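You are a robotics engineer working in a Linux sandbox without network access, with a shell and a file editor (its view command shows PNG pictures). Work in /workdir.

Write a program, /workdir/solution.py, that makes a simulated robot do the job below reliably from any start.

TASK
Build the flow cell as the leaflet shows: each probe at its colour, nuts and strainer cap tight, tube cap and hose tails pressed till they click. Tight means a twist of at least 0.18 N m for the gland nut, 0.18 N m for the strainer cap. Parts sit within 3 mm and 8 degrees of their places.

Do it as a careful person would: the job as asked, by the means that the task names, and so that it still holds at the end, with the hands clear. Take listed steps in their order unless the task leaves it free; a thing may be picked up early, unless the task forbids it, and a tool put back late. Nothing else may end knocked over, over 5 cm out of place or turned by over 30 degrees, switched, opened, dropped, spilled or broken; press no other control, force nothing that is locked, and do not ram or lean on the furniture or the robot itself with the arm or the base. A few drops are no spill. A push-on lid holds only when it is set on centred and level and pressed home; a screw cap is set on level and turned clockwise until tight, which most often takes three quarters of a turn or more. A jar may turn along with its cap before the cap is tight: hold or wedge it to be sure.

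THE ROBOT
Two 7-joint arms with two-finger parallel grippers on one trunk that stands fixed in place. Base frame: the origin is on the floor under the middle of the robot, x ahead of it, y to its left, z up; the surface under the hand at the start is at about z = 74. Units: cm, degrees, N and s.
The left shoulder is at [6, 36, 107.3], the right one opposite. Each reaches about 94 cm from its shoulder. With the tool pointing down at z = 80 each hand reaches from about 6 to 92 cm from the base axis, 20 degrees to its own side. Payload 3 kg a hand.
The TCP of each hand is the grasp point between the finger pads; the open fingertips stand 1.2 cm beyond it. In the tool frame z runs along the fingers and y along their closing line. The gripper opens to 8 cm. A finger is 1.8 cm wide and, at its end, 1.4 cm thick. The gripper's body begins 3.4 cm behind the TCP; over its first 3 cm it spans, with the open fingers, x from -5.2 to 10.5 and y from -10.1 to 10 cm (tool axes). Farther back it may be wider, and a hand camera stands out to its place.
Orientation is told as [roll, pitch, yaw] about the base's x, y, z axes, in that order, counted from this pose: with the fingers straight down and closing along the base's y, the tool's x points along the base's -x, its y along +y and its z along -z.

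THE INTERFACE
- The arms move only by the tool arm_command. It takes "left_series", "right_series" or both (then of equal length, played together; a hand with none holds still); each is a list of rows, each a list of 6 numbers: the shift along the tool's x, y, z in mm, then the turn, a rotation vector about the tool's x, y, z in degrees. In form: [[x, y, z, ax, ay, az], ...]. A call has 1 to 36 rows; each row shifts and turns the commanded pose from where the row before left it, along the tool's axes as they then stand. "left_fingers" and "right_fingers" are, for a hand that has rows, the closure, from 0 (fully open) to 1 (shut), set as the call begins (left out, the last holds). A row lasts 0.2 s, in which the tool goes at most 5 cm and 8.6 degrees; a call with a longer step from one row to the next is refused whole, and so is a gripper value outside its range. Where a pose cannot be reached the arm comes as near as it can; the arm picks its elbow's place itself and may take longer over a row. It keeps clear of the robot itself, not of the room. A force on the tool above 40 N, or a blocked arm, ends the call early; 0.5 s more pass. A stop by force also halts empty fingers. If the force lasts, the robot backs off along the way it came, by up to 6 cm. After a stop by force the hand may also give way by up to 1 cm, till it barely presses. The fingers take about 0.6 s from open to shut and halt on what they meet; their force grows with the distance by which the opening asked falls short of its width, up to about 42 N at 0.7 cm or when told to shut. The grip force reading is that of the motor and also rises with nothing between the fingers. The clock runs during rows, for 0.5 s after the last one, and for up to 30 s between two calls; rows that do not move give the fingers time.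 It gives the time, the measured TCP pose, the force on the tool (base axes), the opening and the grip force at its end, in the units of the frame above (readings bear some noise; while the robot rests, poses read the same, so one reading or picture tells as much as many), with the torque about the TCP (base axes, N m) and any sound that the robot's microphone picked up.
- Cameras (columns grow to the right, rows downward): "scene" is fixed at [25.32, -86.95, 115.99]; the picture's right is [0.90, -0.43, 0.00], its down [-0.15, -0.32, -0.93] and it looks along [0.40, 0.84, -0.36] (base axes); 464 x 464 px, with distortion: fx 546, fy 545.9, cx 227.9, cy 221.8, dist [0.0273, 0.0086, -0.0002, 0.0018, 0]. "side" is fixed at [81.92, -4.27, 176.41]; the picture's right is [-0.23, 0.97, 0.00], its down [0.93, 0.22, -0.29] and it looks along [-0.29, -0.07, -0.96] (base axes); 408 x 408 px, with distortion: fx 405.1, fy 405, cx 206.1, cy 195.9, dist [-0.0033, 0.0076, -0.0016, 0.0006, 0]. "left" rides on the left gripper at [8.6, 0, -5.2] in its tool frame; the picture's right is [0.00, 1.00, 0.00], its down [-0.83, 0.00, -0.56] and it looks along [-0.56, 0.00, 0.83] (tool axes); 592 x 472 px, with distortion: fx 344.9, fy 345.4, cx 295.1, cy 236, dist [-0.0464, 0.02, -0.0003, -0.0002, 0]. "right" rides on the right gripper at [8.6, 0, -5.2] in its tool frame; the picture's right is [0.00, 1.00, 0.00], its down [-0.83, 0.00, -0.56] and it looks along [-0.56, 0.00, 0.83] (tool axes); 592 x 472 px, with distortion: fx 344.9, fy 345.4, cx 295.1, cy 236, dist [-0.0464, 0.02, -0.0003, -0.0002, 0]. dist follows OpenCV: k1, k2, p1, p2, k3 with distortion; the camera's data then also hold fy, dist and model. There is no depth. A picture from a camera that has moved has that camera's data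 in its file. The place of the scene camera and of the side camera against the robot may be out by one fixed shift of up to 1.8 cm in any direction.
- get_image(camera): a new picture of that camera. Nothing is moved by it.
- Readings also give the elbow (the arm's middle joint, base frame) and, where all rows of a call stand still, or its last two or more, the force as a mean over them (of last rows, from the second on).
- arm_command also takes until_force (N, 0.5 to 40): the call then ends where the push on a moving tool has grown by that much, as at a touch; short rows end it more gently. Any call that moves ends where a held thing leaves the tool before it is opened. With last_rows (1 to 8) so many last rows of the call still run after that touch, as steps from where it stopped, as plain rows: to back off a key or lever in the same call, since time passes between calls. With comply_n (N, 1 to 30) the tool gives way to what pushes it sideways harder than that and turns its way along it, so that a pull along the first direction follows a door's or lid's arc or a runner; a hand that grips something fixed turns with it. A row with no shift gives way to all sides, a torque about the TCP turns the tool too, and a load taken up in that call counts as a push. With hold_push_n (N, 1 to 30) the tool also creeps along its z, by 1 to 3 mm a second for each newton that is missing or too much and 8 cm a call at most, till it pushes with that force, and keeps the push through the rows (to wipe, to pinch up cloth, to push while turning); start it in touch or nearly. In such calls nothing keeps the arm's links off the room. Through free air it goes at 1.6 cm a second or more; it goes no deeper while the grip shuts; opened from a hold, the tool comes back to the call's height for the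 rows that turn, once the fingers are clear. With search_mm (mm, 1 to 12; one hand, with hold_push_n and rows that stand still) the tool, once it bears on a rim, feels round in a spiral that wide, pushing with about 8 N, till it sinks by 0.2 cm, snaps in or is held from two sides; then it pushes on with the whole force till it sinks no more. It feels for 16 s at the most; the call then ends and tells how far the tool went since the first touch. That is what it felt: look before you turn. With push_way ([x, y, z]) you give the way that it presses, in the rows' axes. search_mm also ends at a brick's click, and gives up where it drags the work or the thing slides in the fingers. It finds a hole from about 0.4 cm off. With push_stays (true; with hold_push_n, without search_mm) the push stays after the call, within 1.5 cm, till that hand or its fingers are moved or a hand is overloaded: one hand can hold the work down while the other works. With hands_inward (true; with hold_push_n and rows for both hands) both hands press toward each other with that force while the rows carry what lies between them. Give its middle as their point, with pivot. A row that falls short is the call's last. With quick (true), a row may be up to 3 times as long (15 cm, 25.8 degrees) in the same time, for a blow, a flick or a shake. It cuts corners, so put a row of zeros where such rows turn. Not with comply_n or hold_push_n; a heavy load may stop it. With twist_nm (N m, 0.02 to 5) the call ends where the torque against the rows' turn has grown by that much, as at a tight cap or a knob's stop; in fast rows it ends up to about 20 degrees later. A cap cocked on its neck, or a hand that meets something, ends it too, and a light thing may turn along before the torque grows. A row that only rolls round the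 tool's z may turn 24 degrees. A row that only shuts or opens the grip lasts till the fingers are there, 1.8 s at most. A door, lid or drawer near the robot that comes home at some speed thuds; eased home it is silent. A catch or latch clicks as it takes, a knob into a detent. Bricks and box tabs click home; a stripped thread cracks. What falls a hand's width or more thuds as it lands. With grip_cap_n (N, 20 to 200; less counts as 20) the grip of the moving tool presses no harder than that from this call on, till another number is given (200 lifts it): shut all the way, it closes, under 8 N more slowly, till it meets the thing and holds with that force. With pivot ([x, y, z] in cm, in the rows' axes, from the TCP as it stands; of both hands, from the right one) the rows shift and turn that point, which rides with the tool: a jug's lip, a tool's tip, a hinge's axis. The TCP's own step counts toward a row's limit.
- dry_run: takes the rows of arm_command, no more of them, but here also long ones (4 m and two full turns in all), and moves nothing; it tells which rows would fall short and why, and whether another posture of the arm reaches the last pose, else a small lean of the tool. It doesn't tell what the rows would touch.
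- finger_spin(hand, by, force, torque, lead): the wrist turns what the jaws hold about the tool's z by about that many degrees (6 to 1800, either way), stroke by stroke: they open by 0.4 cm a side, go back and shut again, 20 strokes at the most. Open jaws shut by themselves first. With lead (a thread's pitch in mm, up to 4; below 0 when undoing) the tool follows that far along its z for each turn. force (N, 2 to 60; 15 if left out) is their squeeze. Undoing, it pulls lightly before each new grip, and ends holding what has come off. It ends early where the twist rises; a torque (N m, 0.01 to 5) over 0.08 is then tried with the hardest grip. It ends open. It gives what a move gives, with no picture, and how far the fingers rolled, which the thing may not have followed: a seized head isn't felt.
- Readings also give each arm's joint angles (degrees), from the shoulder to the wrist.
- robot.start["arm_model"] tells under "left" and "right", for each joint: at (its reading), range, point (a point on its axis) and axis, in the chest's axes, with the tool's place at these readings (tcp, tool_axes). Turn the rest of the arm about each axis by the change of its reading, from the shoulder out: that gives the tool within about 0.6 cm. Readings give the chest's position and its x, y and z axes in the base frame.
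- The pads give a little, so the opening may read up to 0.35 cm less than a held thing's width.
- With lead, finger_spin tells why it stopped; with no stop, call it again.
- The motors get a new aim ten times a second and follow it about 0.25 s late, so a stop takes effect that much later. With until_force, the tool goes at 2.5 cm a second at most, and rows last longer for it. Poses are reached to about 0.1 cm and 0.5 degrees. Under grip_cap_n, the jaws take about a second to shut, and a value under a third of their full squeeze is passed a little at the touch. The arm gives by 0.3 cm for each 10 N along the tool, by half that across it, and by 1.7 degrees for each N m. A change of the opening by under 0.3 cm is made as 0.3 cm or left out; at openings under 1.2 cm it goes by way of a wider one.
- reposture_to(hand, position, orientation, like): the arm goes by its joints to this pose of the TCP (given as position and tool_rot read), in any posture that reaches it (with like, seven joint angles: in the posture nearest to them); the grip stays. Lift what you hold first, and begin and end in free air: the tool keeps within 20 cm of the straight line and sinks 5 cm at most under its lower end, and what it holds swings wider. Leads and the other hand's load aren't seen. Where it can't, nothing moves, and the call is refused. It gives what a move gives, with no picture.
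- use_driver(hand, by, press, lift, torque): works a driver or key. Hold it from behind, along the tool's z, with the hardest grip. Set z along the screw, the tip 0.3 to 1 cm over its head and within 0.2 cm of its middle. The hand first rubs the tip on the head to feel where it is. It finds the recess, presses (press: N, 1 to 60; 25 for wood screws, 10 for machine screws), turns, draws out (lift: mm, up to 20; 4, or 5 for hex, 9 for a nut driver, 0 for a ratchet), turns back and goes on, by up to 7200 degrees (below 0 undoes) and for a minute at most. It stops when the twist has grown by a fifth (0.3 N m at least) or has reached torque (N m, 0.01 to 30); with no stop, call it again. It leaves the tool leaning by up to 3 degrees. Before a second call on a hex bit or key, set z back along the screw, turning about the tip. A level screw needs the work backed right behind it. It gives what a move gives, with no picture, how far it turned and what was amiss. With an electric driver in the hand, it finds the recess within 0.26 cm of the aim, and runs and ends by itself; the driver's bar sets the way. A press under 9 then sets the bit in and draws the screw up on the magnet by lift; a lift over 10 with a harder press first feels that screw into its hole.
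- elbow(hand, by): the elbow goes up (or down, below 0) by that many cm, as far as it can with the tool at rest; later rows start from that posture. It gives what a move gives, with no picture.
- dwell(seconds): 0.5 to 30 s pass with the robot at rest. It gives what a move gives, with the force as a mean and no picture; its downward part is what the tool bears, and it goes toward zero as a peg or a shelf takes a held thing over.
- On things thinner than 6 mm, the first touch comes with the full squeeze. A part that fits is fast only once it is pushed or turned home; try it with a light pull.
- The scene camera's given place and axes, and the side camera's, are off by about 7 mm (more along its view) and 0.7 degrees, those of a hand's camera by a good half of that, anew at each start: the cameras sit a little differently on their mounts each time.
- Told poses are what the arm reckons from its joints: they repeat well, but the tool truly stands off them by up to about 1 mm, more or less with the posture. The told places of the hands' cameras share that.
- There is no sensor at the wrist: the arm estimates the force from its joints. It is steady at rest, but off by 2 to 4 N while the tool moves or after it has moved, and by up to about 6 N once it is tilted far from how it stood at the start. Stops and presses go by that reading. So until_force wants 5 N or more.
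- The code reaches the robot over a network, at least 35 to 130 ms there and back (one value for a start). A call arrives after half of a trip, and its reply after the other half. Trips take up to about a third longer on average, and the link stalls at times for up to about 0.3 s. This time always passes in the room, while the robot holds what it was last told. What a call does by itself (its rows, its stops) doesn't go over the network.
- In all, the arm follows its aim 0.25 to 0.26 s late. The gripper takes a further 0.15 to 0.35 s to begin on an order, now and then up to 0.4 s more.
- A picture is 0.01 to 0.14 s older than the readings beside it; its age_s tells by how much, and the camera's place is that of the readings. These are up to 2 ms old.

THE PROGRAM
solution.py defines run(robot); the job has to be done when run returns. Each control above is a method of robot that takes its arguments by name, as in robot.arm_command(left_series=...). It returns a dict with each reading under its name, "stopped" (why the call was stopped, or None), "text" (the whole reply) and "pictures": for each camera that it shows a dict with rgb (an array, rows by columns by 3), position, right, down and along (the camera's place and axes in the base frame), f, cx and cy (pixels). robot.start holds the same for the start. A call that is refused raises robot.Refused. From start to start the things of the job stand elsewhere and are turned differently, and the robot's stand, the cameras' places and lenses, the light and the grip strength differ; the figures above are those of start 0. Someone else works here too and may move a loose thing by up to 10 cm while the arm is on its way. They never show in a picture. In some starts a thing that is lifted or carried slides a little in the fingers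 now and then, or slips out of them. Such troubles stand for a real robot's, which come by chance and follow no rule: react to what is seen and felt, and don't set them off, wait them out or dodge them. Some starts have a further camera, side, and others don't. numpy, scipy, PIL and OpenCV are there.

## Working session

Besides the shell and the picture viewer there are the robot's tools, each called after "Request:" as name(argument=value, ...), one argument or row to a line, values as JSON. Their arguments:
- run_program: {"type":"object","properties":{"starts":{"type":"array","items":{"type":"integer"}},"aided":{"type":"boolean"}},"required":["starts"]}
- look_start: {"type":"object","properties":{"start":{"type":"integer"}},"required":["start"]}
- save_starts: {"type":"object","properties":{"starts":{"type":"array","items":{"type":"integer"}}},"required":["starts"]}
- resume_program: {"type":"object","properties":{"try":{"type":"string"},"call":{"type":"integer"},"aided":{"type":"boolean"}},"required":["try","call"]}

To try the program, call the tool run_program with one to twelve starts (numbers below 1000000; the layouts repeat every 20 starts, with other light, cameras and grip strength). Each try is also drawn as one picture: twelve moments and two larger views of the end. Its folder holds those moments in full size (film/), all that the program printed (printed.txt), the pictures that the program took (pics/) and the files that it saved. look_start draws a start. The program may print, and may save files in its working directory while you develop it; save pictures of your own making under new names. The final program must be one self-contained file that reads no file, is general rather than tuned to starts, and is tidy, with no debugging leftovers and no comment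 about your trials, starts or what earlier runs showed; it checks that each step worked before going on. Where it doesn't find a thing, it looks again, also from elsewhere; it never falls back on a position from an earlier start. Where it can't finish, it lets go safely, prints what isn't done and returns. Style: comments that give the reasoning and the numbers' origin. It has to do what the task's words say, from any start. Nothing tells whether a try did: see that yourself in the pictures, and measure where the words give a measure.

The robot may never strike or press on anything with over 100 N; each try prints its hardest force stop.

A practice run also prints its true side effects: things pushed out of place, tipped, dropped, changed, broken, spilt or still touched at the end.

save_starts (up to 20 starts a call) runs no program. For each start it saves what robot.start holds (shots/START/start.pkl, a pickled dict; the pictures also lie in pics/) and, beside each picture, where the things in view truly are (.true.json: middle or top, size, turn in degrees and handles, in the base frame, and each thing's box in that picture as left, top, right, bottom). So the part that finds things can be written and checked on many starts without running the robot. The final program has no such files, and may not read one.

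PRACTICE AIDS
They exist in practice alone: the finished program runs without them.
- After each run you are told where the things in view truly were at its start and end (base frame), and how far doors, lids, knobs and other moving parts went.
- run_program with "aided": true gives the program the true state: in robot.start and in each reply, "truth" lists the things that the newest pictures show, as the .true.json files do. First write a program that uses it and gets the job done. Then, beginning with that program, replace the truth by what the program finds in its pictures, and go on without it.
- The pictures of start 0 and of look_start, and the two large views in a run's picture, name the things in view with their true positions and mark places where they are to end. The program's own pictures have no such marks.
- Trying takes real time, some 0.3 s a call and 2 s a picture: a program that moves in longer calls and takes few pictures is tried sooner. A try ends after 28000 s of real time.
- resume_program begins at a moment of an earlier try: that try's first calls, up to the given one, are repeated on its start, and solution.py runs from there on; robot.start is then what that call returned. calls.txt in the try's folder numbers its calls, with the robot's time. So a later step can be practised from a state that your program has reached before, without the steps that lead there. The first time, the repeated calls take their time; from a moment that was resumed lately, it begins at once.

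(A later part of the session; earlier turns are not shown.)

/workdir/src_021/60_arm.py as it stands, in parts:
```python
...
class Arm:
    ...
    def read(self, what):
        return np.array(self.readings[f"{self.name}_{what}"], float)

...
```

Request:
run_program(
  starts=[220,221,223,224,226,232,233,239],
)

```text
start 220: the program ran to its end; ended at 1003 s after 601 calls; force stops 0; side effects: none; picture: runs/021_start220/film.png
truly, at the start (base frame, cm): flow cell block middle [61.1, -15.5, 76.9], turned -176.0 degrees; probe seal middle [73.4, 14.3, 74.8], turned -16.0 degrees; acidity probe middle [68.1, 23.0, 78.9], turned -90.0 degrees; probe seal middle [73.3, 20.2, 74.8], turned -6.0 degrees; oxygen probe middle [68.1, 16.0, 78.9], turned -90.0 degrees; probe seal middle [50.1, 14.3, 74.8], turned -169.0 degrees; conductivity probe middle [68.1, 30.0, 78.9], turned -90.0 degrees; strainer screen middle [56.8, -46.7, 77.2], turned -89.0 degrees; sight tube middle [70.0, -39.7, 79.3], turned -100.0 degrees; meter float middle [62.6, -41.9, 75.4], turned 70.0 degrees; gland nut middle [53.4, 24.8, 75.8], turned -176.0 degrees; gland nut middle [61.5, 23.0, 75.8], turned -90.0 degrees; gland nut middle [61.5, 16.0, 75.8], turned -90.0 degrees; strainer cap middle [64.3, -34.1, 76.1], turned -100.0 degrees; tube cap middle [66.7, -47.8, 75.2], turned 179.0 degrees; hose tail middle [57.5, -27.5, 75.4], turned -160.0 degrees
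truly, at the end (base frame, cm): flow cell block middle [61.1, -15.4, 76.9], turned -176.0 degrees; probe seal middle [55.2, -16.9, 79.9], turned -85.0 degrees; acidity probe middle [67.1, -16.1, 80.9], turned -120.0 degrees; probe seal middle [61.2, -16.4, 79.9], turned -66.0 degrees; oxygen probe middle [61.2, -16.4, 80.9], turned -115.0 degrees; probe seal middle [67.1, -16.0, 79.9], turned 169.0 degrees; conductivity probe middle [55.2, -16.9, 80.9], turned -129.0 degrees; strainer screen middle [73.1, -15.6, 78.5], turned -66.0 degrees; sight tube middle [49.2, -17.3, 80.6], turned -75.0 degrees; meter float middle [49.2, -17.2, 79.3], turned 94.0 degrees; gland nut middle [61.1, -16.4, 80.2], turned 142.0 degrees; gland nut middle [55.2, -16.9, 80.2], turned -153.0 degrees; gland nut middle [67.1, -16.0, 80.2], turned -120.0 degrees; strainer cap middle [73.1, -15.6, 80.0], turned -91.0 degrees; tube cap middle [49.2, -17.3, 85.2], turned 174.0 degrees; hose tail middle [72.8, -10.6, 78.2], turned -48.0 degrees
At the nut at probe port 3: the nut slipped out of the left hand
The flow cell is built.
sim 1003s calls 601 cpu 126s

start 221: the program ran to its end; ended at 1015 s after 625 calls; force stops 0; side effects: none; picture: runs/021_start221/film.png
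truly, at the start (base frame, cm): flow cell block middle [65.9, 3.2, 76.9], turned 79.0 degrees; probe seal middle [49.2, 45.9, 74.8], turned 51.0 degrees; acidity probe middle [69.0, 33.1, 78.9], turned -87.0 degrees; probe seal middle [53.3, 37.7, 75.3], turned -150.0 degrees; oxygen probe middle [69.4, 26.1, 78.9], turned -87.0 degrees; probe seal middle [56.2, 25.4, 75.3], turned -87.0 degrees; conductivity probe middle [68.6, 40.1, 78.9], turned -87.0 degrees; strainer screen middle [72.1, -31.5, 77.2], turned 103.0 degrees; sight tube middle [70.5, -26.6, 79.3], turned -86.0 degrees; meter float middle [62.4, -35.7, 75.4], turned -177.0 degrees; gland nut middle [59.0, 41.5, 75.8], turned 98.0 degrees; gland nut middle [62.4, 32.7, 75.8], turned -87.0 degrees; gland nut middle [61.0, 25.0, 75.8], turned 78.0 degrees; strainer cap middle [60.7, -19.5, 76.1], turned 167.0 degrees; tube cap middle [60.1, -27.5, 75.2], turned -174.0 degrees; hose tail middle [55.3, -16.8, 75.5], turned -133.0 degrees
truly, at the end (base frame, cm): flow cell block middle [65.9, 3.2, 76.9], turned 79.0 degrees; probe seal middle [66.0, 9.4, 79.9], turned 46.0 degrees; acidity probe middle [63.8, -2.5, 80.9], turned -124.0 degrees; probe seal middle [63.7, -2.5, 79.9], turned 163.0 degrees; oxygen probe middle [64.9, 3.4, 80.9], turned -101.0 degrees; probe seal middle [64.9, 3.4, 79.9], turned -108.0 degrees; conductivity probe middle [66.0, 9.3, 80.9], turned -66.0 degrees; strainer screen middle [62.6, -8.3, 78.5], turned -167.0 degrees; sight tube middle [67.1, 15.2, 80.6], turned -61.0 degrees; meter float middle [67.2, 15.3, 79.3], turned -171.0 degrees; gland nut middle [64.9, 3.4, 80.2], turned 48.0 degrees; gland nut middle [63.8, -2.5, 80.2], turned -137.0 degrees; gland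 nut middle [66.0, 9.3, 80.2], turned 84.0 degrees; strainer cap middle [62.6, -8.4, 80.0], turned 175.0 degrees; tube cap middle [67.1, 15.2, 85.2], turned -159.0 degrees; hose tail middle [72.0, 14.3, 78.2], turned -124.0 degrees
At the seal at probe port 1: the seal is no longer where it was
At the red probe at probe port 3: the red probe slipped out of the left hand
The flow cell is built.
sim 1014s calls 625 cpu 123s

start 223: the program ran to its end; ended at 884 s after 564 calls; force stops 1, the hardest at 40 N; side effects: none; picture: runs/021_start223/film.png
truly, at the start (base frame, cm): flow cell block middle [70.0, -6.0, 76.9], turned -89.0 degrees; probe seal middle [68.7, 22.4, 75.3], turned -117.0 degrees; acidity probe middle [73.1, 23.0, 78.9], turned -90.0 degrees; probe seal middle [57.4, 36.2, 74.8], turned 26.0 degrees; oxygen probe middle [73.1, 16.0, 78.9], turned -90.0 degrees; probe seal middle [72.8, 36.4, 74.8], turned 141.0 degrees; conductivity probe middle [73.1, 30.0, 78.9], turned -90.0 degrees; strainer screen middle [74.7, -43.6, 77.2], turned -13.0 degrees; sight tube middle [75.0, -36.6, 79.3], turned -88.0 degrees; meter float middle [65.3, -30.9, 75.4], turned 23.0 degrees; gland nut middle [67.9, 31.4, 75.8], turned 73.0 degrees; gland nut middle [62.3, 25.2, 75.8], turned -18.0 degrees; gland nut middle [67.2, 14.5, 75.8], turned 144.0 degrees; strainer cap middle [71.7, -30.5, 76.1], turned 145.0 degrees; tube cap middle [68.6, -40.3, 75.2], turned -88.0 degrees; hose tail middle [61.4, -27.1, 75.4], turned 177.0 degrees
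truly, at the end (base frame, cm): flow cell block middle [70.0, -6.0, 76.9], turned -89.0 degrees; probe seal middle [71.1, -12.0, 79.9], turned -177.0 degrees; acidity probe middle [70.9, 0.0, 80.9], turned -105.0 degrees; probe seal middle [70.9, 0.0, 79.9], turned 72.0 degrees; oxygen probe middle [70.9, -6.0, 80.9], turned -111.0 degrees; probe seal middle [71.0, -6.0, 79.9], turned 178.0 degrees; conductivity probe middle [71.1, -12.0, 80.9], turned -111.0 degrees; strainer screen middle [70.7, 6.0, 78.5], turned 11.0 degrees; sight tube middle [71.3, -18.0, 80.6], turned -78.0 degrees; meter float middle [71.2, -18.1, 79.3], turned 27.0 degrees; gland nut middle [71.1, -12.0, 80.2], turned 55.0 degrees; gland nut middle [70.8, 0.0, 80.2], turned -54.0 degrees; gland nut middle [71.0, -6.0, 80.2], turned 102.0 degrees; strainer cap middle [70.7, 6.0, 80.0], turned 110.0 degrees; tube cap middle [71.3, -18.0, 85.2], turned -42.0 degrees; hose tail middle [66.3, -18.1, 78.2], turned -27.0 degrees
The flow cell is built.
sim 884s calls 564 cpu 151s

start 224: the program ran to its end; ended at 1010 s after 613 calls; force stops 0; side effects: none; picture: runs/021_start224/film.png
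truly, at the start (base frame, cm): flow cell block middle [66.2, -5.9, 76.9], turned -89.0 degrees; probe seal middle [54.7, 10.1, 74.8], turned 148.0 degrees; acidity probe middle [73.1, 23.0, 78.9], turned -90.0 degrees; probe seal middle [75.0, 8.3, 74.8], turned 172.0 degrees; oxygen probe middle [73.1, 16.0, 78.9], turned -90.0 degrees; probe seal middle [74.0, 26.3, 75.3], turned -172.0 degrees; conductivity probe middle [73.1, 30.0, 78.9], turned -90.0 degrees; strainer screen middle [60.5, -47.0, 77.2], turned -140.0 degrees; sight tube middle [70.8, -38.7, 79.3], turned -95.0 degrees; meter float middle [57.6, -32.3, 75.4], turned -163.0 degrees; gland nut middle [66.5, 30.0, 75.8], turned -90.0 degrees; gland nut middle [66.5, 23.0, 75.8], turned -90.0 degrees; gland nut middle [65.2, 13.2, 75.8], turned -113.0 degrees; strainer cap middle [62.3, -31.3, 76.1], turned -176.0 degrees; tube cap middle [66.0, -38.9, 75.2], turned -82.0 degrees; hose tail middle [56.7, -23.8, 74.9], turned 176.0 degrees
truly, at the end (base frame, cm): flow cell block middle [66.2, -5.9, 76.9], turned -89.0 degrees; probe seal middle [67.1, 0.1, 79.9], turned 103.0 degrees; acidity probe middle [67.1, 0.1, 80.9], turned -135.0 degrees; probe seal middle [67.3, -11.9, 79.9], turned 92.0 degrees; oxygen probe middle [67.2, -5.9, 80.9], turned -136.0 degrees; probe seal middle [67.2, -5.9, 79.9], turned 173.0 degrees; conductivity probe middle [67.4, -12.0, 80.9], turned -129.0 degrees; strainer screen middle [67.0, 6.1, 78.5], turned -87.0 degrees; sight tube middle [67.4, -17.9, 80.6], turned -80.0 degrees; meter float middle [67.5, -17.8, 79.3], turned 142.0 degrees; gland nut middle [67.2, -5.9, 80.2], turned -165.0 degrees; gland nut middle [67.1, 0.1, 80.2], turned -145.0 degrees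; gland nut middle [67.3, -11.9, 80.2], turned -156.0 degrees; strainer cap middle [66.9, 6.1, 80.0], turned -151.0 degrees; tube cap middle [67.4, -17.9, 85.2], turned -68.0 degrees; hose tail middle [61.9, 6.0, 78.2], turned -2.0 degrees
The flow cell is built.
sim 1010s calls 613 cpu 175s

start 226: the program ran to its end; ended at 1429 s after 659 calls; force stops 0; side effects: none; picture: runs/021_start226/film.png
truly, at the start (base frame, cm): flow cell block middle [70.4, 3.0, 76.9], turned -90.0 degrees; probe seal middle [61.7, 23.7, 75.3], turned 125.0 degrees; acidity probe middle [73.1, 33.0, 78.9], turned -90.0 degrees; probe seal middle [59.5, 46.4, 74.8], turned 20.0 degrees; oxygen probe middle [73.1, 26.0, 78.9], turned -90.0 degrees; probe seal middle [61.9, 19.6, 74.8], turned -88.0 degrees; conductivity probe middle [73.1, 40.0, 78.9], turned -90.0 degrees; strainer screen middle [57.4, -16.4, 77.2], turned -46.0 degrees; sight tube middle [73.1, -27.0, 79.3], turned -90.0 degrees; meter float middle [73.2, -33.2, 75.4], turned 161.0 degrees; gland nut middle [66.5, 40.0, 75.8], turned -90.0 degrees; gland nut middle [68.8, 33.0, 75.8], turned -94.0 degrees; gland nut middle [66.5, 26.0, 75.8], turned -90.0 degrees; strainer cap middle [70.7, -20.4, 76.1], turned -105.0 degrees; tube cap middle [65.9, -27.0, 75.2], turned 84.0 degrees; hose tail middle [59.9, -20.0, 76.7], turned -90.0 degrees
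truly, at the end (base frame, cm): flow cell block middle [70.3, 3.0, 76.9], turned -90.0 degrees; probe seal middle [71.3, 9.0, 79.9], turned 108.0 degrees; acidity probe middle [71.3, 9.0, 80.9], turned -113.0 degrees; oxygen probe middle [71.3, 3.0, 80.9], turned -104.0 degrees; probe seal middle [71.3, 3.0, 79.9], turned -37.0 degrees; conductivity probe middle [71.4, -3.0, 80.9], turned -121.0 degrees; strainer screen middle [71.3, 15.0, 78.5], turned -24.0 degrees; sight tube middle [71.4, -8.9, 80.6], turned -37.0 degrees; meter float middle [71.4, -8.9, 79.3], turned -173.0 degrees; gland nut middle [71.3, 3.0, 80.2], turned -156.0 degrees; gland nut middle [71.4, -3.0, 80.2], turned -137.0 degrees; gland nut middle [71.3, 9.0, 80.2], turned -121.0 degrees; strainer cap middle [71.3, 15.0, 80.0], turned -123.0 degrees; tube cap middle [71.4, -8.9, 85.2], turned 113.0 degrees; hose tail middle [66.3, 15.0, 78.2], turned 35.0 degrees; hose tail middle [66.4, -9.0, 78.2], turned -136.0 degrees
At the sight tube at the sight port: the sight tube is no longer where it was
The flow cell is built.
sim 1429s calls 659 cpu 1099s

start 232: the program ran to its end; ended at 989 s after 616 calls; force stops 0; side effects: none; picture: runs/021_start232/film.png
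truly, at the start (base frame, cm): flow cell block middle [67.7, -6.7, 76.9], turned -93.0 degrees; probe seal middle [73.1, 20.9, 74.8], turned -116.0 degrees; acidity probe middle [68.1, 23.0, 78.9], turned -90.0 degrees; probe seal middle [50.1, 32.6, 74.8], turned -98.0 degrees; oxygen probe middle [68.1, 16.0, 78.9], turned -90.0 degrees; probe seal middle [73.3, 12.8, 74.8], turned -126.0 degrees; conductivity probe middle [68.1, 30.0, 78.9], turned -90.0 degrees; strainer screen middle [66.6, -32.3, 77.2], turned 27.0 degrees; sight tube middle [67.6, -36.5, 79.3], turned -94.0 degrees; meter float middle [55.7, -46.4, 75.4], turned -165.0 degrees; gland nut middle [64.1, 27.8, 75.8], turned 2.0 degrees; gland nut middle [61.5, 23.0, 75.8], turned -90.0 degrees; gland nut middle [57.8, 15.4, 75.8], turned -15.0 degrees; strainer cap middle [58.9, -32.5, 76.1], turned -95.0 degrees; tube cap middle [65.6, -42.6, 75.2], turned 130.0 degrees; hose tail middle [49.6, -29.0, 74.9], turned 176.0 degrees
truly, at the end (base frame, cm): flow cell block middle [67.7, -6.7, 76.9], turned -93.0 degrees; probe seal middle [68.4, -12.8, 79.9], turned 3.0 degrees; acidity probe middle [69.0, -0.8, 80.9], turned -103.0 degrees; probe seal middle [69.0, -0.7, 79.9], turned -120.0 degrees; oxygen probe middle [68.8, -6.8, 80.9], turned -116.0 degrees; probe seal middle [68.7, -6.8, 79.9], turned 75.0 degrees; conductivity probe middle [68.4, -12.8, 80.9], turned -114.0 degrees; strainer screen middle [69.4, 5.2, 78.5], turned 88.0 degrees; sight tube middle [68.1, -18.8, 80.6], turned -84.0 degrees; meter float middle [68.0, -18.8, 79.3], turned -132.0 degrees; gland nut middle [68.4, -12.8, 80.2], turned 77.0 degrees; gland nut middle [68.7, -6.8, 80.2], turned -95.0 degrees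; gland nut middle [69.0, -0.8, 80.2], turned -34.0 degrees; strainer cap middle [69.3, 5.2, 80.0], turned -76.0 degrees; tube cap middle [68.1, -18.8, 85.2], turned 148.0 degrees; hose tail middle [63.1, -18.5, 78.2], turned -51.0 degrees
At the nut at probe port 3: the nut is no longer where it was
The flow cell is built.
sim 989s calls 616 cpu 148s

start 233: the program ran to its end; ended at 1000 s after 638 calls; force stops 0; side effects: none; picture: runs/021_start233/film.png
truly, at the start (base frame, cm): flow cell block middle [70.0, 13.9, 76.9], turned -83.0 degrees; probe seal middle [61.1, 41.8, 75.3], turned 104.0 degrees; acidity probe middle [73.1, 43.0, 78.9], turned -90.0 degrees; probe seal middle [59.9, 45.8, 75.3], turned -15.0 degrees; oxygen probe middle [73.1, 36.0, 78.9], turned -90.0 degrees; probe seal middle [72.6, 56.3, 74.8], turned 101.0 degrees; conductivity probe middle [73.1, 50.0, 78.9], turned -90.0 degrees; strainer screen middle [73.2, -24.3, 77.2], turned 135.0 degrees; sight tube middle [73.1, -17.0, 79.3], turned -90.0 degrees; meter float middle [72.1, -20.8, 75.4], turned -157.0 degrees; gland nut middle [66.4, 51.6, 75.8], turned 31.0 degrees; gland nut middle [68.6, 45.1, 75.8], turned -85.0 degrees; gland nut middle [62.5, 36.9, 75.8], turned -29.0 degrees; strainer cap middle [67.6, -11.5, 76.1], turned -40.0 degrees; tube cap middle [65.4, -18.5, 75.2], turned 76.0 degrees; hose tail middle [54.8, -6.2, 75.1], turned 179.0 degrees
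truly, at the end (base frame, cm): flow cell block middle [69.9, 13.9, 76.9], turned -83.0 degrees; probe seal middle [70.9, 14.0, 79.9], turned 84.0 degrees; acidity probe middle [70.2, 20.0, 80.9], turned -167.0 degrees; probe seal middle [70.2, 20.0, 79.9], turned -31.0 degrees; oxygen probe middle [70.9, 14.0, 80.9], turned -113.0 degrees; probe seal middle [71.7, 8.0, 79.9], turned 146.0 degrees; conductivity probe middle [71.8, 8.0, 80.9], turned -83.0 degrees; strainer screen middle [69.4, 25.9, 78.5], turned -135.0 degrees; sight tube middle [72.5, 2.1, 80.6], turned -83.0 degrees; meter float middle [72.4, 2.2, 79.3], turned -143.0 degrees; gland nut middle [70.9, 14.0, 80.2], turned -10.0 degrees; gland nut middle [70.2, 19.9, 80.2], turned -123.0 degrees; gland nut middle [71.7, 8.0, 80.2], turned -63.0 degrees; strainer cap middle [69.4, 25.9, 80.0], turned -25.0 degrees; tube cap middle [72.5, 2.1, 85.2], turned 79.0 degrees; hose tail middle [67.5, 1.4, 78.2], turned 46.0 degrees
At the blue probe at probe port 1: the blue probe slipped out of the left hand
At the red probe at probe port 3: the red probe slipped out of the left hand
The flow cell is built.
sim 1000s calls 638 cpu 129s

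start 239: the program ran to its end; ended at 918 s after 574 calls; force stops 0; side effects: none; picture: runs/021_start239/film.png
truly, at the start (base frame, cm): flow cell block middle [65.3, 3.3, 76.9], turned -105.0 degrees; probe seal middle [49.5, 40.6, 74.8], turned 56.0 degrees; acidity probe middle [68.1, 33.0, 78.9], turned -90.0 degrees; probe seal middle [48.2, 22.4, 74.8], turned 76.0 degrees; oxygen probe middle [68.1, 26.0, 78.9], turned -90.0 degrees; probe seal middle [73.4, 31.2, 74.8], turned -119.0 degrees; conductivity probe middle [68.1, 40.0, 78.9], turned -90.0 degrees; strainer screen middle [60.1, -32.8, 77.2], turned -19.0 degrees; sight tube middle [68.9, -27.5, 79.3], turned -88.0 degrees; meter float middle [69.2, -34.4, 75.4], turned -44.0 degrees; gland nut middle [58.5, 39.0, 75.8], turned -7.0 degrees; gland nut middle [61.5, 33.0, 75.8], turned -90.0 degrees; gland nut middle [61.9, 27.6, 75.8], turned -154.0 degrees; strainer cap middle [59.5, -24.5, 76.1], turned 177.0 degrees; tube cap middle [64.3, -36.6, 75.2], turned 92.0 degrees; hose tail middle [57.6, -18.6, 75.4], turned 126.0 degrees
truly, at the end (base frame, cm): flow cell block middle [65.2, 3.3, 76.9], turned -105.0 degrees; acidity probe middle [67.8, 8.8, 80.9], turned -113.0 degrees; probe seal middle [64.7, -2.8, 79.9], turned 133.0 degrees; oxygen probe middle [66.3, 3.0, 80.9], turned -104.0 degrees; probe seal middle [66.2, 3.1, 79.9], turned -179.0 degrees; conductivity probe middle [64.7, -2.8, 80.9], turned -138.0 degrees; strainer screen middle [69.2, 14.7, 78.5], turned -33.0 degrees; sight tube middle [63.2, -8.5, 80.6], turned -73.0 degrees; meter float middle [63.1, -8.5, 79.3], turned -25.0 degrees; gland nut middle [67.7, 8.9, 80.2], turned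 -58.0 degrees; gland nut middle [64.7, -2.7, 80.2], turned -150.0 degrees; gland nut middle [66.2, 3.1, 80.2], turned 166.0 degrees; strainer cap middle [69.3, 14.7, 80.0], turned 155.0 degrees; tube cap middle [63.2, -8.5, 85.2], turned -104.0 degrees; hose tail middle [64.4, 16.0, 78.2], turned 26.0 degrees; hose tail middle [58.3, -7.2, 78.2], turned -49.0 degrees
At the tube cap at the sight port: the tube cap is no longer where it was
The flow cell is built.
sim 918s calls 574 cpu 129s
```

```bash
cd /workdir
python3 - <<'E'
import re
L=open('runs/021_start226/log.txt').read().split('\n')
last=0
for i,l in enumerate(L):
    m=re.match(r'\s*(\d+)\s+([\d.]+)',l)
    if m:
        t=float(m[2])
        if t-last>14:
            print('--- gap',round(t-last,1)); print('\n'.join(x[:170] for x in L[max(0,i-3):i+1]))
        last=t
E
grep -n -i "40 N\|force above\|blocked" runs/021_start223/log.txt | cut -c1-260
```

```text
--- gap 30.0
  26   31.5   = calibrate [ 8.21 -0.07 -4.73] fit[ 70.43   2.57 -90.32   0.06  -0.07   0.08   0.67  -0.1    0.08   0.26] sh0.75
  26   31.5   = calibrate [ 8.56  0.25 -5.11] fit[ 70.57   2.53 -90.18  -0.24   0.25   0.01   0.16  -0.52  -0.71  -0.01] sh0.82
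  26   31.5   = calibrate [ 8.21 -0.07 -4.73] fit[ 70.43   2.57 -90.32   0.05  -0.07   0.08   0.67  -0.1    0.07   0.26] sh0.75
  27   61.5     r 4 {'right_fingers': 0.0} [69.64  2.97 98.18] [ 0.  10.4  0. ] F [-1.  -1.9  0.9] T -0.17 g 8.0 0.0   
--- gap 31.9
  43   84.4   = find_parts 
  43   84.4 >> search           
  43   84.4 >> fetch [1.1 left [61.64 23.75 76.55] [-30.   0.] gap2.9] the seal at probe port 1
  44  116.3     l 6 {'left_fingers': 0.6375} [61.53 23.8  89.03] [  0.3   0.  -29.7] F [-1.7 -2.  -1.4] T -0.1 g 2.9 0.1   
--- gap 30.7
 417  682.8   = find_parts 
 417  682.8 >> search 
 417  682.8 >> review [ 70. -25.  74.]
 418  713.5     r 17  [ 69.67 -24.67  94.94] [  0.1  12.  -44.8] F [ 0.8 -2.5  1.2] T 0.07 g 3.2 0.1   
--- gap 35.0
 423  719.6   = find_parts 
 423  719.6   = find_parts 
 423  719.6 >> review [ 70. -50.  74.]
 424  754.6     r 22  [ 69.84 -49.6   94.89] [  0.1  12.1 -60.1] F [-1.   1.5  0.2] T -0.01 g 3.2 0.1   
--- gap 35.4
 435  775.9   = find_parts 
 435  775.9   = find_parts 
 435  775.9 >> review [70.  0. 74.]
 436  811.3     r 24  [69.79  0.45 94.73] [ -0.2  11.9 -60. ] F [ 0.1 -1.2  1.5] T 0.11 g 3.2 0.2   
--- gap 37.2
 441  819.5   = find_parts 
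 441  819.5   = find_parts 
 441  819.5 >> review [ 50. -50.  74.]
 442  856.7     r 33  [ 49.95 -49.58  94.85] [  0.1  12.  -74.8] F [ 0.3 -0.5  0.9] T -0.22 g 3.2 0.1   
--- gap 22.3
 453  874.0   = find_parts 
 453  874.0   = find_parts 
 453  874.0 >> review [70. 25. 74.]
 454  896.3     r 17  [ 63.12 -57.14  98.07] [0.  0.2 0.1] F [1.  0.  1.6] T 0.09 g 3.2 0.2   
--- gap 35.0
 460  906.0   = find_parts 
 460  906.0   = find_parts 
 460  906.0 >> review [50. 25. 74.]
 461  941.0     l 22  [50.26 25.4  95.02] [  -0.2   11.9 -119.7] F [ 0.4  0.2 -1.9] T -0.18 g 4.47 0.0   
--- gap 34.0
 466  947.2   = find_parts 
 466  947.2   = find_parts 
 466  947.2 >> review [70. 50. 74.]
 467  981.2     l 17  [69.95 50.63 94.8 ] [ -0.1  11.9 -89.7] F [-0.9 -1.9 -1.2] T -0.09 g 4.47 0.1   
--- gap 34.4
 496 1039.6   = find_parts 
 496 1039.6   = find_parts 
 496 1039.6 >> review [70. 25. 74.]
 497 1074.0     l 19  [70.09 25.57 94.95] [   0.1   12.  -104.7] F [-1.5 -0.7 -2. ] T -0.2 g 4.47 0.0   
--- gap 35.4
 502 1080.2   = find_parts 
 502 1080.2   = find_parts 
 502 1080.2 >> review [50.  0. 74.]
 503 1115.6     l 24  [50.42  0.44 94.92] [  -0.3   12.  -134.9] F [-0.3  0.5 -2.3] T -0.17 g 4.47 0.1   
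--- gap 35.8
 508 1121.9   = find_parts 
 508 1121.9   = find_parts 
 508 1121.9 >> review [70.  0. 74.]
 509 1157.7     l 26  [70.53  0.01 94.87] [  -0.2   11.6 -180. ] F [-3.1  1.4 -3. ] T -0.08 g 4.47 0.0   
--- gap 37.8
 514 1166.0   = find_parts 
 514 1166.0   = find_parts 
 514 1166.0 >> review [ 50. -25.  74.]
 515 1203.8     l 36  [ 50.85 -24.88  94.97] [  0.1  12.3 127.9] F [-0.8  2.4 -2.8] T 0.03 g 4.47 0.1   
--- gap 33.1
 521 1214.5   = find_parts <sight tube [ 73.3  -26.85  74.48] ax[-0.   -0.01  1.  ] sh0.62>
 521 1214.5   = find_parts 
 521 1214.5 >> fetch [1.9 right [ 73.29 -26.91  82.98] [-15.   0.] gap3.2] the sight tube at the sight port
 522 1247.6     l 20  [62.87 56.96 97.73] [-0.7  0.   0. ] F [-2.8  0.4 -0.8] T -0.15 g 4.47 0.0   
755: 511  804.2     l 2  [65.7   6.04 79.85] [  0.2  -1.5 -45.2] F [-4.2  3.1  2.2] T -0.12 g 0.81 38.3 snap stopped in row 2 (left hand): the force on the tool passed its limit at 40 N (the readings are from after the  
```

```bash
cd /workdir; dev/lg.sh 021_start226 395 425 200 2>/dev/null | head -70; sed -n 1,60p runs/021_start226/log.txt | grep -v "^ *[0-9]* *[0-9.]* *[lr] " | cut -c1-260; cat dev/replay.py; cat dev/lg.sh
```

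```text
 395 648.8 l 1 {lf: 0.4375} [71.32 15.06 82.37] [ -0.1 0.2 -146.2] F [-2.5 0.1 -1.3] T -0.15 g 4.55 0.1 
 396 651.4 l 10 [71.33 15.09 82.39] [-0.1 -0.1 81.2] F [-1. -0.1 -0.7] T -0.17 g 4.55 0.1 
 397 652.4 l 2 [71.28 15.01 82.29] [-0.1 -0.2 80.7] F [-0.8 -0.4 -0.1] T -0.12 g 4.55 0.0 
 398 654.0 l 1 {cap: 200, lf: 1.0} [71.27 15.01 82.29] [ 0. -0.2 80.7] F [-4.5 0.3 1.8] T -0.23 g 3.28 36.0 
 399 654.9 l 25 {twist_nm: 0.5} [71.26 15.02 82.29] [ 0. -0.2 78.4] F [ 1.3 0. -0.8] T -0.23 g 3.27 36.4 STOP 2 the torque grew by the amount asked; the commanded pose is now the measured one 
 400 656.0 l 1 {lf: 0.4375} [71.28 15.02 82.29] [ 0. -0.2 78.6] F [-1.6 -0.2 -0.7] T -0.14 g 4.47 0.1 
 401 657.6 l 5 [71.24 15.02 87.27] [ 0. -0.2 78.6] F [-2. -0.6 -2.5] T -0.15 g 4.47 0.1 
 402 657.6 look left [71.26 15.03 87.26]
 402 657.6 = refit_block [70.33 3.02 0. ] fit[ 0.03 0.03 -0.01] sh0.84
 402 657.6 = find_in_port <strainer cap [71.32 15.09 78.5 ] ax[-0.01 -0.03 1. ] sh0.81>
 402 657.6 >> fetch [1.8 right [ 73.01 -26.92 83.04] [30. 0.] gap3.2] the sight tube at the sight port
 403 658.6 l 1 [71.26 15.05 89.39] [ 0.1 -0.2 78.6] F [-2.1 0.4 -2.6] T 0.01 g 4.47 0.1 
 404 661.3 l 11 [62.88 56.92 97.94] [-0.2 0.3 -0.2] F [-0.7 -1.1 -0.8] T -0.13 g 4.47 0.1 
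 405 665.4 r 13 [ 72.64 -24.81 90.32] [ 0. 12. 99.9] F [ 1.2 -2.2 1.3] T 0.1 g 2.0 0.0 
 406 666.6 r 3 [ 72.67 -24.79 89.7 ] [ 0. 12. 99.9] F [ 0.6 -3. 1. ] T 0.19 g 2.0 0.0 
 407 666.6 look right [ 72.59 -24.73 89.72]
 408 669.0 r 9 {rf: 0.6} [ 73.08 -26.91 88.61] [-0.3 0.1 30.1] F [0.6 0.5 1.4] T 0.14 g 3.2 0.0 
 409 670.2 r 3 {rf: 0.6} [ 73.08 -26.99 88.07] [-0.3 0.2 30.3] F [ 0.7 -0.9 0.8] T -0.01 g 3.2 0.0 
 410 670.2 look right [ 73. -26.94 88.09]
 410 670.2 = relocate None
 410 670.2 !! fetch the sight tube is no longer where it was
 410 670.2 >> review [ 72.98 -26.88 79.34]
 411 672.5 r 1 [ 73.05 -26.97 88.86] [ 0.3 0.1 30.3] F [ 0.4 -2.7 1.2] T 0.07 g 3.2 0.0 
 412 676.5 r 17 [ 73.06 -26.4 94.89] [ -0.1 12.3 -90.2] F [ 0. -1.5 -1.1] T 0.24 g 3.2 0.0 
 413 676.5 look right [ 72.98 -26.35 94.91]
 414 679.5 r 12 [ 72.52 -26.75 94.92] [ -0.4 12.2 -14.7] F [ 0.9 -1.8 -0.3] T 0.16 g 3.2 0.0 
 415 679.5 look right [ 72.43 -26.7 94.94]
 416 682.8 r 13 [ 72.91 -27.48 94.93] [-0.1 11.9 74.8] F [-0.1 -1.5 1.8] T 0.04 g 3.2 0.0 
 417 682.8 look right [ 72.82 -27.43 94.94]
 417 682.8 = relocate <float [ 73.14 -33.16 74.58] ax[-0.01 0.01 1. ] sh0.84>
 417 682.8 = relocate <hose tail [ 59.88 -19.99 74.68] ax[-0. 0. 1.] sh0.77>
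 417 682.8 = relocate <hose tail [ 53.42 -32.78 74.9 ] ax[-0.74 0.67 -0.02] sh0.66>
 417 682.8 = relocate <tube cap [ 65.84 -26.96 74.6 ] ax[-0.01 0.01 1. ] sh0.83>
 417 682.8 = find_parts 
 417 682.8 = find_parts 
 417 682.8 >> search 
 417 682.8 >> review [ 70. -25. 74.]
 418 713.5 r 17 [ 69.67 -24.67 94.94] [ 0.1 12. -44.8] F [ 0.8 -2.5 1.2] T 0.07 g 3.2 0.1 
 419 713.5 look right [ 69.59 -24.62 94.95]
 420 716.5 r 12 [ 69.56 -25.33 94.92] [ 0.1 12.1 30.2] F [-1. -2.3 2. ] T 0.06 g 3.2 0.0 
 421 716.5 look right [ 69.48 -25.28 94.93]
 422 719.6 r 12 [ 70.23 -25.6 94.9 ] [ 0.1 12.3 105. ] F [-0.8 -0.5 1.8] T 0.06 g 3.2 0.0 
 423 719.6 look right [ 70.16 -25.55 94.91]
 423 719.6 = relocate <float [ 73.14 -33.18 74.59] ax[-0.01 0.01 1. ] sh0.87>
 423 719.6 = relocate <hose tail [ 59.82 -19.98 74.68] ax[ 0. -0. 1.] sh0.79>
 423 719.6 = relocate <hose tail [ 53.48 -32.81 75.02] ax[-0.74 0.67 -0.03] sh0.73>
 423 719.6 = relocate <tube cap [ 65.83 -26.97 74.59] ax[-0.01 0.01 1. ] sh0.84>
 423 719.6 = find_parts 
 423 719.6 = find_parts 
 423 719.6 >> review [ 70. -50. 74.]
 424 754.6 r 22 [ 69.84 -49.6 94.89] [ 0.1 12.1 -60.1] F [-1. 1.5 0.2] T -0.01 g 3.2 0.1 
 425 754.6 look right [ 69.76 -49.55 94.9 ]
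   0    0.0 >> survey 0
   5    6.1   look left [ 59.15  41.99 102.57]
   8    9.9   look left [63.9  36.4  98.86]
  11   13.7   look left [ 59.18  19.97 102.61]
  13   15.5   look left [ 60.94   4.47 103.26]
  18   22.1   look right [ 59.08 -42.06 102.66]
  21   25.8   look right [ 63.85 -36.47  98.79]
  24   29.6   look right [ 59.14 -20.03 102.6 ]
  26   31.5   look right [ 60.82  -4.46 103.09]
  26   31.5   = find_leaflet fit[81.38  2.44 -3.7 ] sh0.56
  26   31.5   = find_block fit[ 69.97   2.94 -90.4 ] sh0.67
  26   31.5   = find_block fit[ 70.09   2.83 -90.27] sh0.77
  26   31.5   = find_block fit[ 70.33   2.92 -90.05] sh0.72
  26   31.5   = find_block fit[ 70.27   2.67 -89.99] sh0.65
  26   31.5   = calibrate [ 8.93  0.41 -5.33] fit[ 70.35   3.   -90.05  -0.02   0.41  -0.18  -0.23  -0.55  -0.3   -0.13] sh0.92
  26   31.5   = calibrate [ 8.21 -0.07 -4.73] fit[ 70.43   2.57 -90.32   0.06  -0.07   0.08   0.67  -0.1    0.07   0.26] sh0.75
  26   31.5   = calibrate [ 8.93  0.41 -5.33] fit[ 70.35   3.   -90.05  -0.02   0.41  -0.18  -0.23  -0.55  -0.3   -0.13] sh0.92
  26   31.5   = calibrate [ 8.21 -0.07 -4.73] fit[ 70.42   2.57 -90.33   0.06  -0.07   0.08   0.67  -0.1    0.07   0.26] sh0.75
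  26   31.5   = calibrate [ 8.93  0.41 -5.33] fit[ 70.35   3.   -90.05  -0.02   0.41  -0.18  -0.23  -0.55  -0.3   -0.13] sh0.92
  26   31.5   = calibrate [ 8.21 -0.07 -4.73] fit[ 70.43   2.57 -90.32   0.06  -0.07   0.08   0.67  -0.1    0.08   0.26] sh0.75
  26   31.5   = calibrate [ 8.56  0.25 -5.11] fit[ 70.57   2.53 -90.18  -0.24   0.25   0.01   0.16  -0.52  -0.71  -0.01] sh0.82
  26   31.5   = calibrate [ 8.21 -0.07 -4.73] fit[ 70.43   2.57 -90.32   0.05  -0.07   0.08   0.67  -0.1    0.07   0.26] sh0.75
  29   62.7   look right [69.64  3.03 96.5 ]
  31   66.0   look right [70.36  2.97 94.54]
  34   69.0   look right [70.53  3.06 90.93]
  34   69.0   = calibrate [ 8.2   0.38 -4.71] fit[ 70.38   3.07 -89.95   0.     0.38   0.08   0.69  -0.2    0.13  -0.06] sh0.85
  38   78.1   look left [69.76  3.02 96.57]
  40   81.4   look left [70.31  3.03 94.59]
  43   84.4   look left [70.53  2.88 90.82]
  43   84.4   = calibrate [ 8.94  0.39 -5.34] fit[ 70.29   3.04 -90.01  -0.01   0.39  -0.18  -0.24  -0.49  -0.23  -0.2 ] sh0.88
  43   84.4   = find_leaflet fit[81.53  2.86 -4.31] sh0.87
from prog import *
import json,glob,functools
from PIL import Image
KN={k.name:k for k in KINDS}
@functools.lru_cache(None)
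def index(run):
    out=[]
    for f in sorted(glob.glob(f'/workdir/runs/{run}/pics/*.json'),key=lambda f:int(f.split('/')[-1].split('_')[0])):
        if 'true' in f: continue
        j=json.load(open(f)); out.append((f[:-5]+'.png',np.array(j['position']),j))
    return out
def pp(t): return None if t is None else Part(KN[t[0]],t[1],None,t[2])
def look(run,n):
    d=load(f'/workdir/runs/{run}/look{n:04d}.pk'); pic=dict(d['pic'])
    ns=sorted(int(f[-7:-3]) for f in glob.glob(f'/workdir/runs/{run}/look*.pk'))
    I=[e for e in index(run) if not e[0].split('/')[-1].startswith('000')]
    e=I[ns.index(n)] if len(I)==len(ns) else min(I,key=lambda e:norm(e[1]-pic['position']))
    assert norm(e[1]-pic['position'])<.03
    pic['rgb']=np.array(Image.open(e[0]).convert('RGB'))
    v=View(pic,d['mount'],d['gap'],d['offset']); v.truth=d['truth']; v.hand=d['hand']; v.held=pp(d['held']); v.file=e[0]
    seats=leaflet_steps(['blue','yellow','red']); v.seats=seats
    v.bench=Bench(d['block'],d['leaflet'],d['trays'],[pp(t) for t in d['loose']],{seats[k]:pp(t) for k,t in d['fitted'].items()})
    return v
def crop(v,point,half=70,scale=3,items=(),gain=1.2):
    im=draw(v,items,scale,gain,mask=False); c=(v.project(np.array([point]))[0]*scale).astype(int); h=int(half*scale)
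    im=cv2.copyMakeBorder(im,h,h,h,h,cv2.BORDER_CONSTANT); c=np.clip(c,0,np.array(im.shape[1::-1])-2*h)
    return im[c[1]:c[1]+2*h,c[0]:c[0]+2*h].copy()
def sheet(ims,name,cols=4,labels=None):
    ims=[i.copy() for i in ims]
    for k,i in enumerate(ims):
        if labels: cv2.putText(i,str(labels[k]),(5,18),0,.55,(0,255,255),2)
    ims+=[0*ims[0]]*(-len(ims)%cols)
    cv2.imwrite(f'/workdir/v/{name}.png',np.vstack([np.hstack(ims[k:k+cols]) for k in range(0,len(ims),cols)]))
#!/bin/bash
# lg.sh run from to
awk -v a=$2 -v b=$3 '$1>=a && $1<=b' /workdir/runs/$1/log.txt | sed "s/left_fingers/lf/; s/right_fingers/rf/; s/99999[0-9]*//; s/0000000[0-9]*//; s/stopped in row/STOP/; s/the force on the tool changed by as much as was asked.*/touch/; s/(left hand): //; s/(right hand): //; s/'//g; s/until_force/uf/; s/grip_cap_n/cap/; s/  */ /g" | cut -c1-${4:-170}
```

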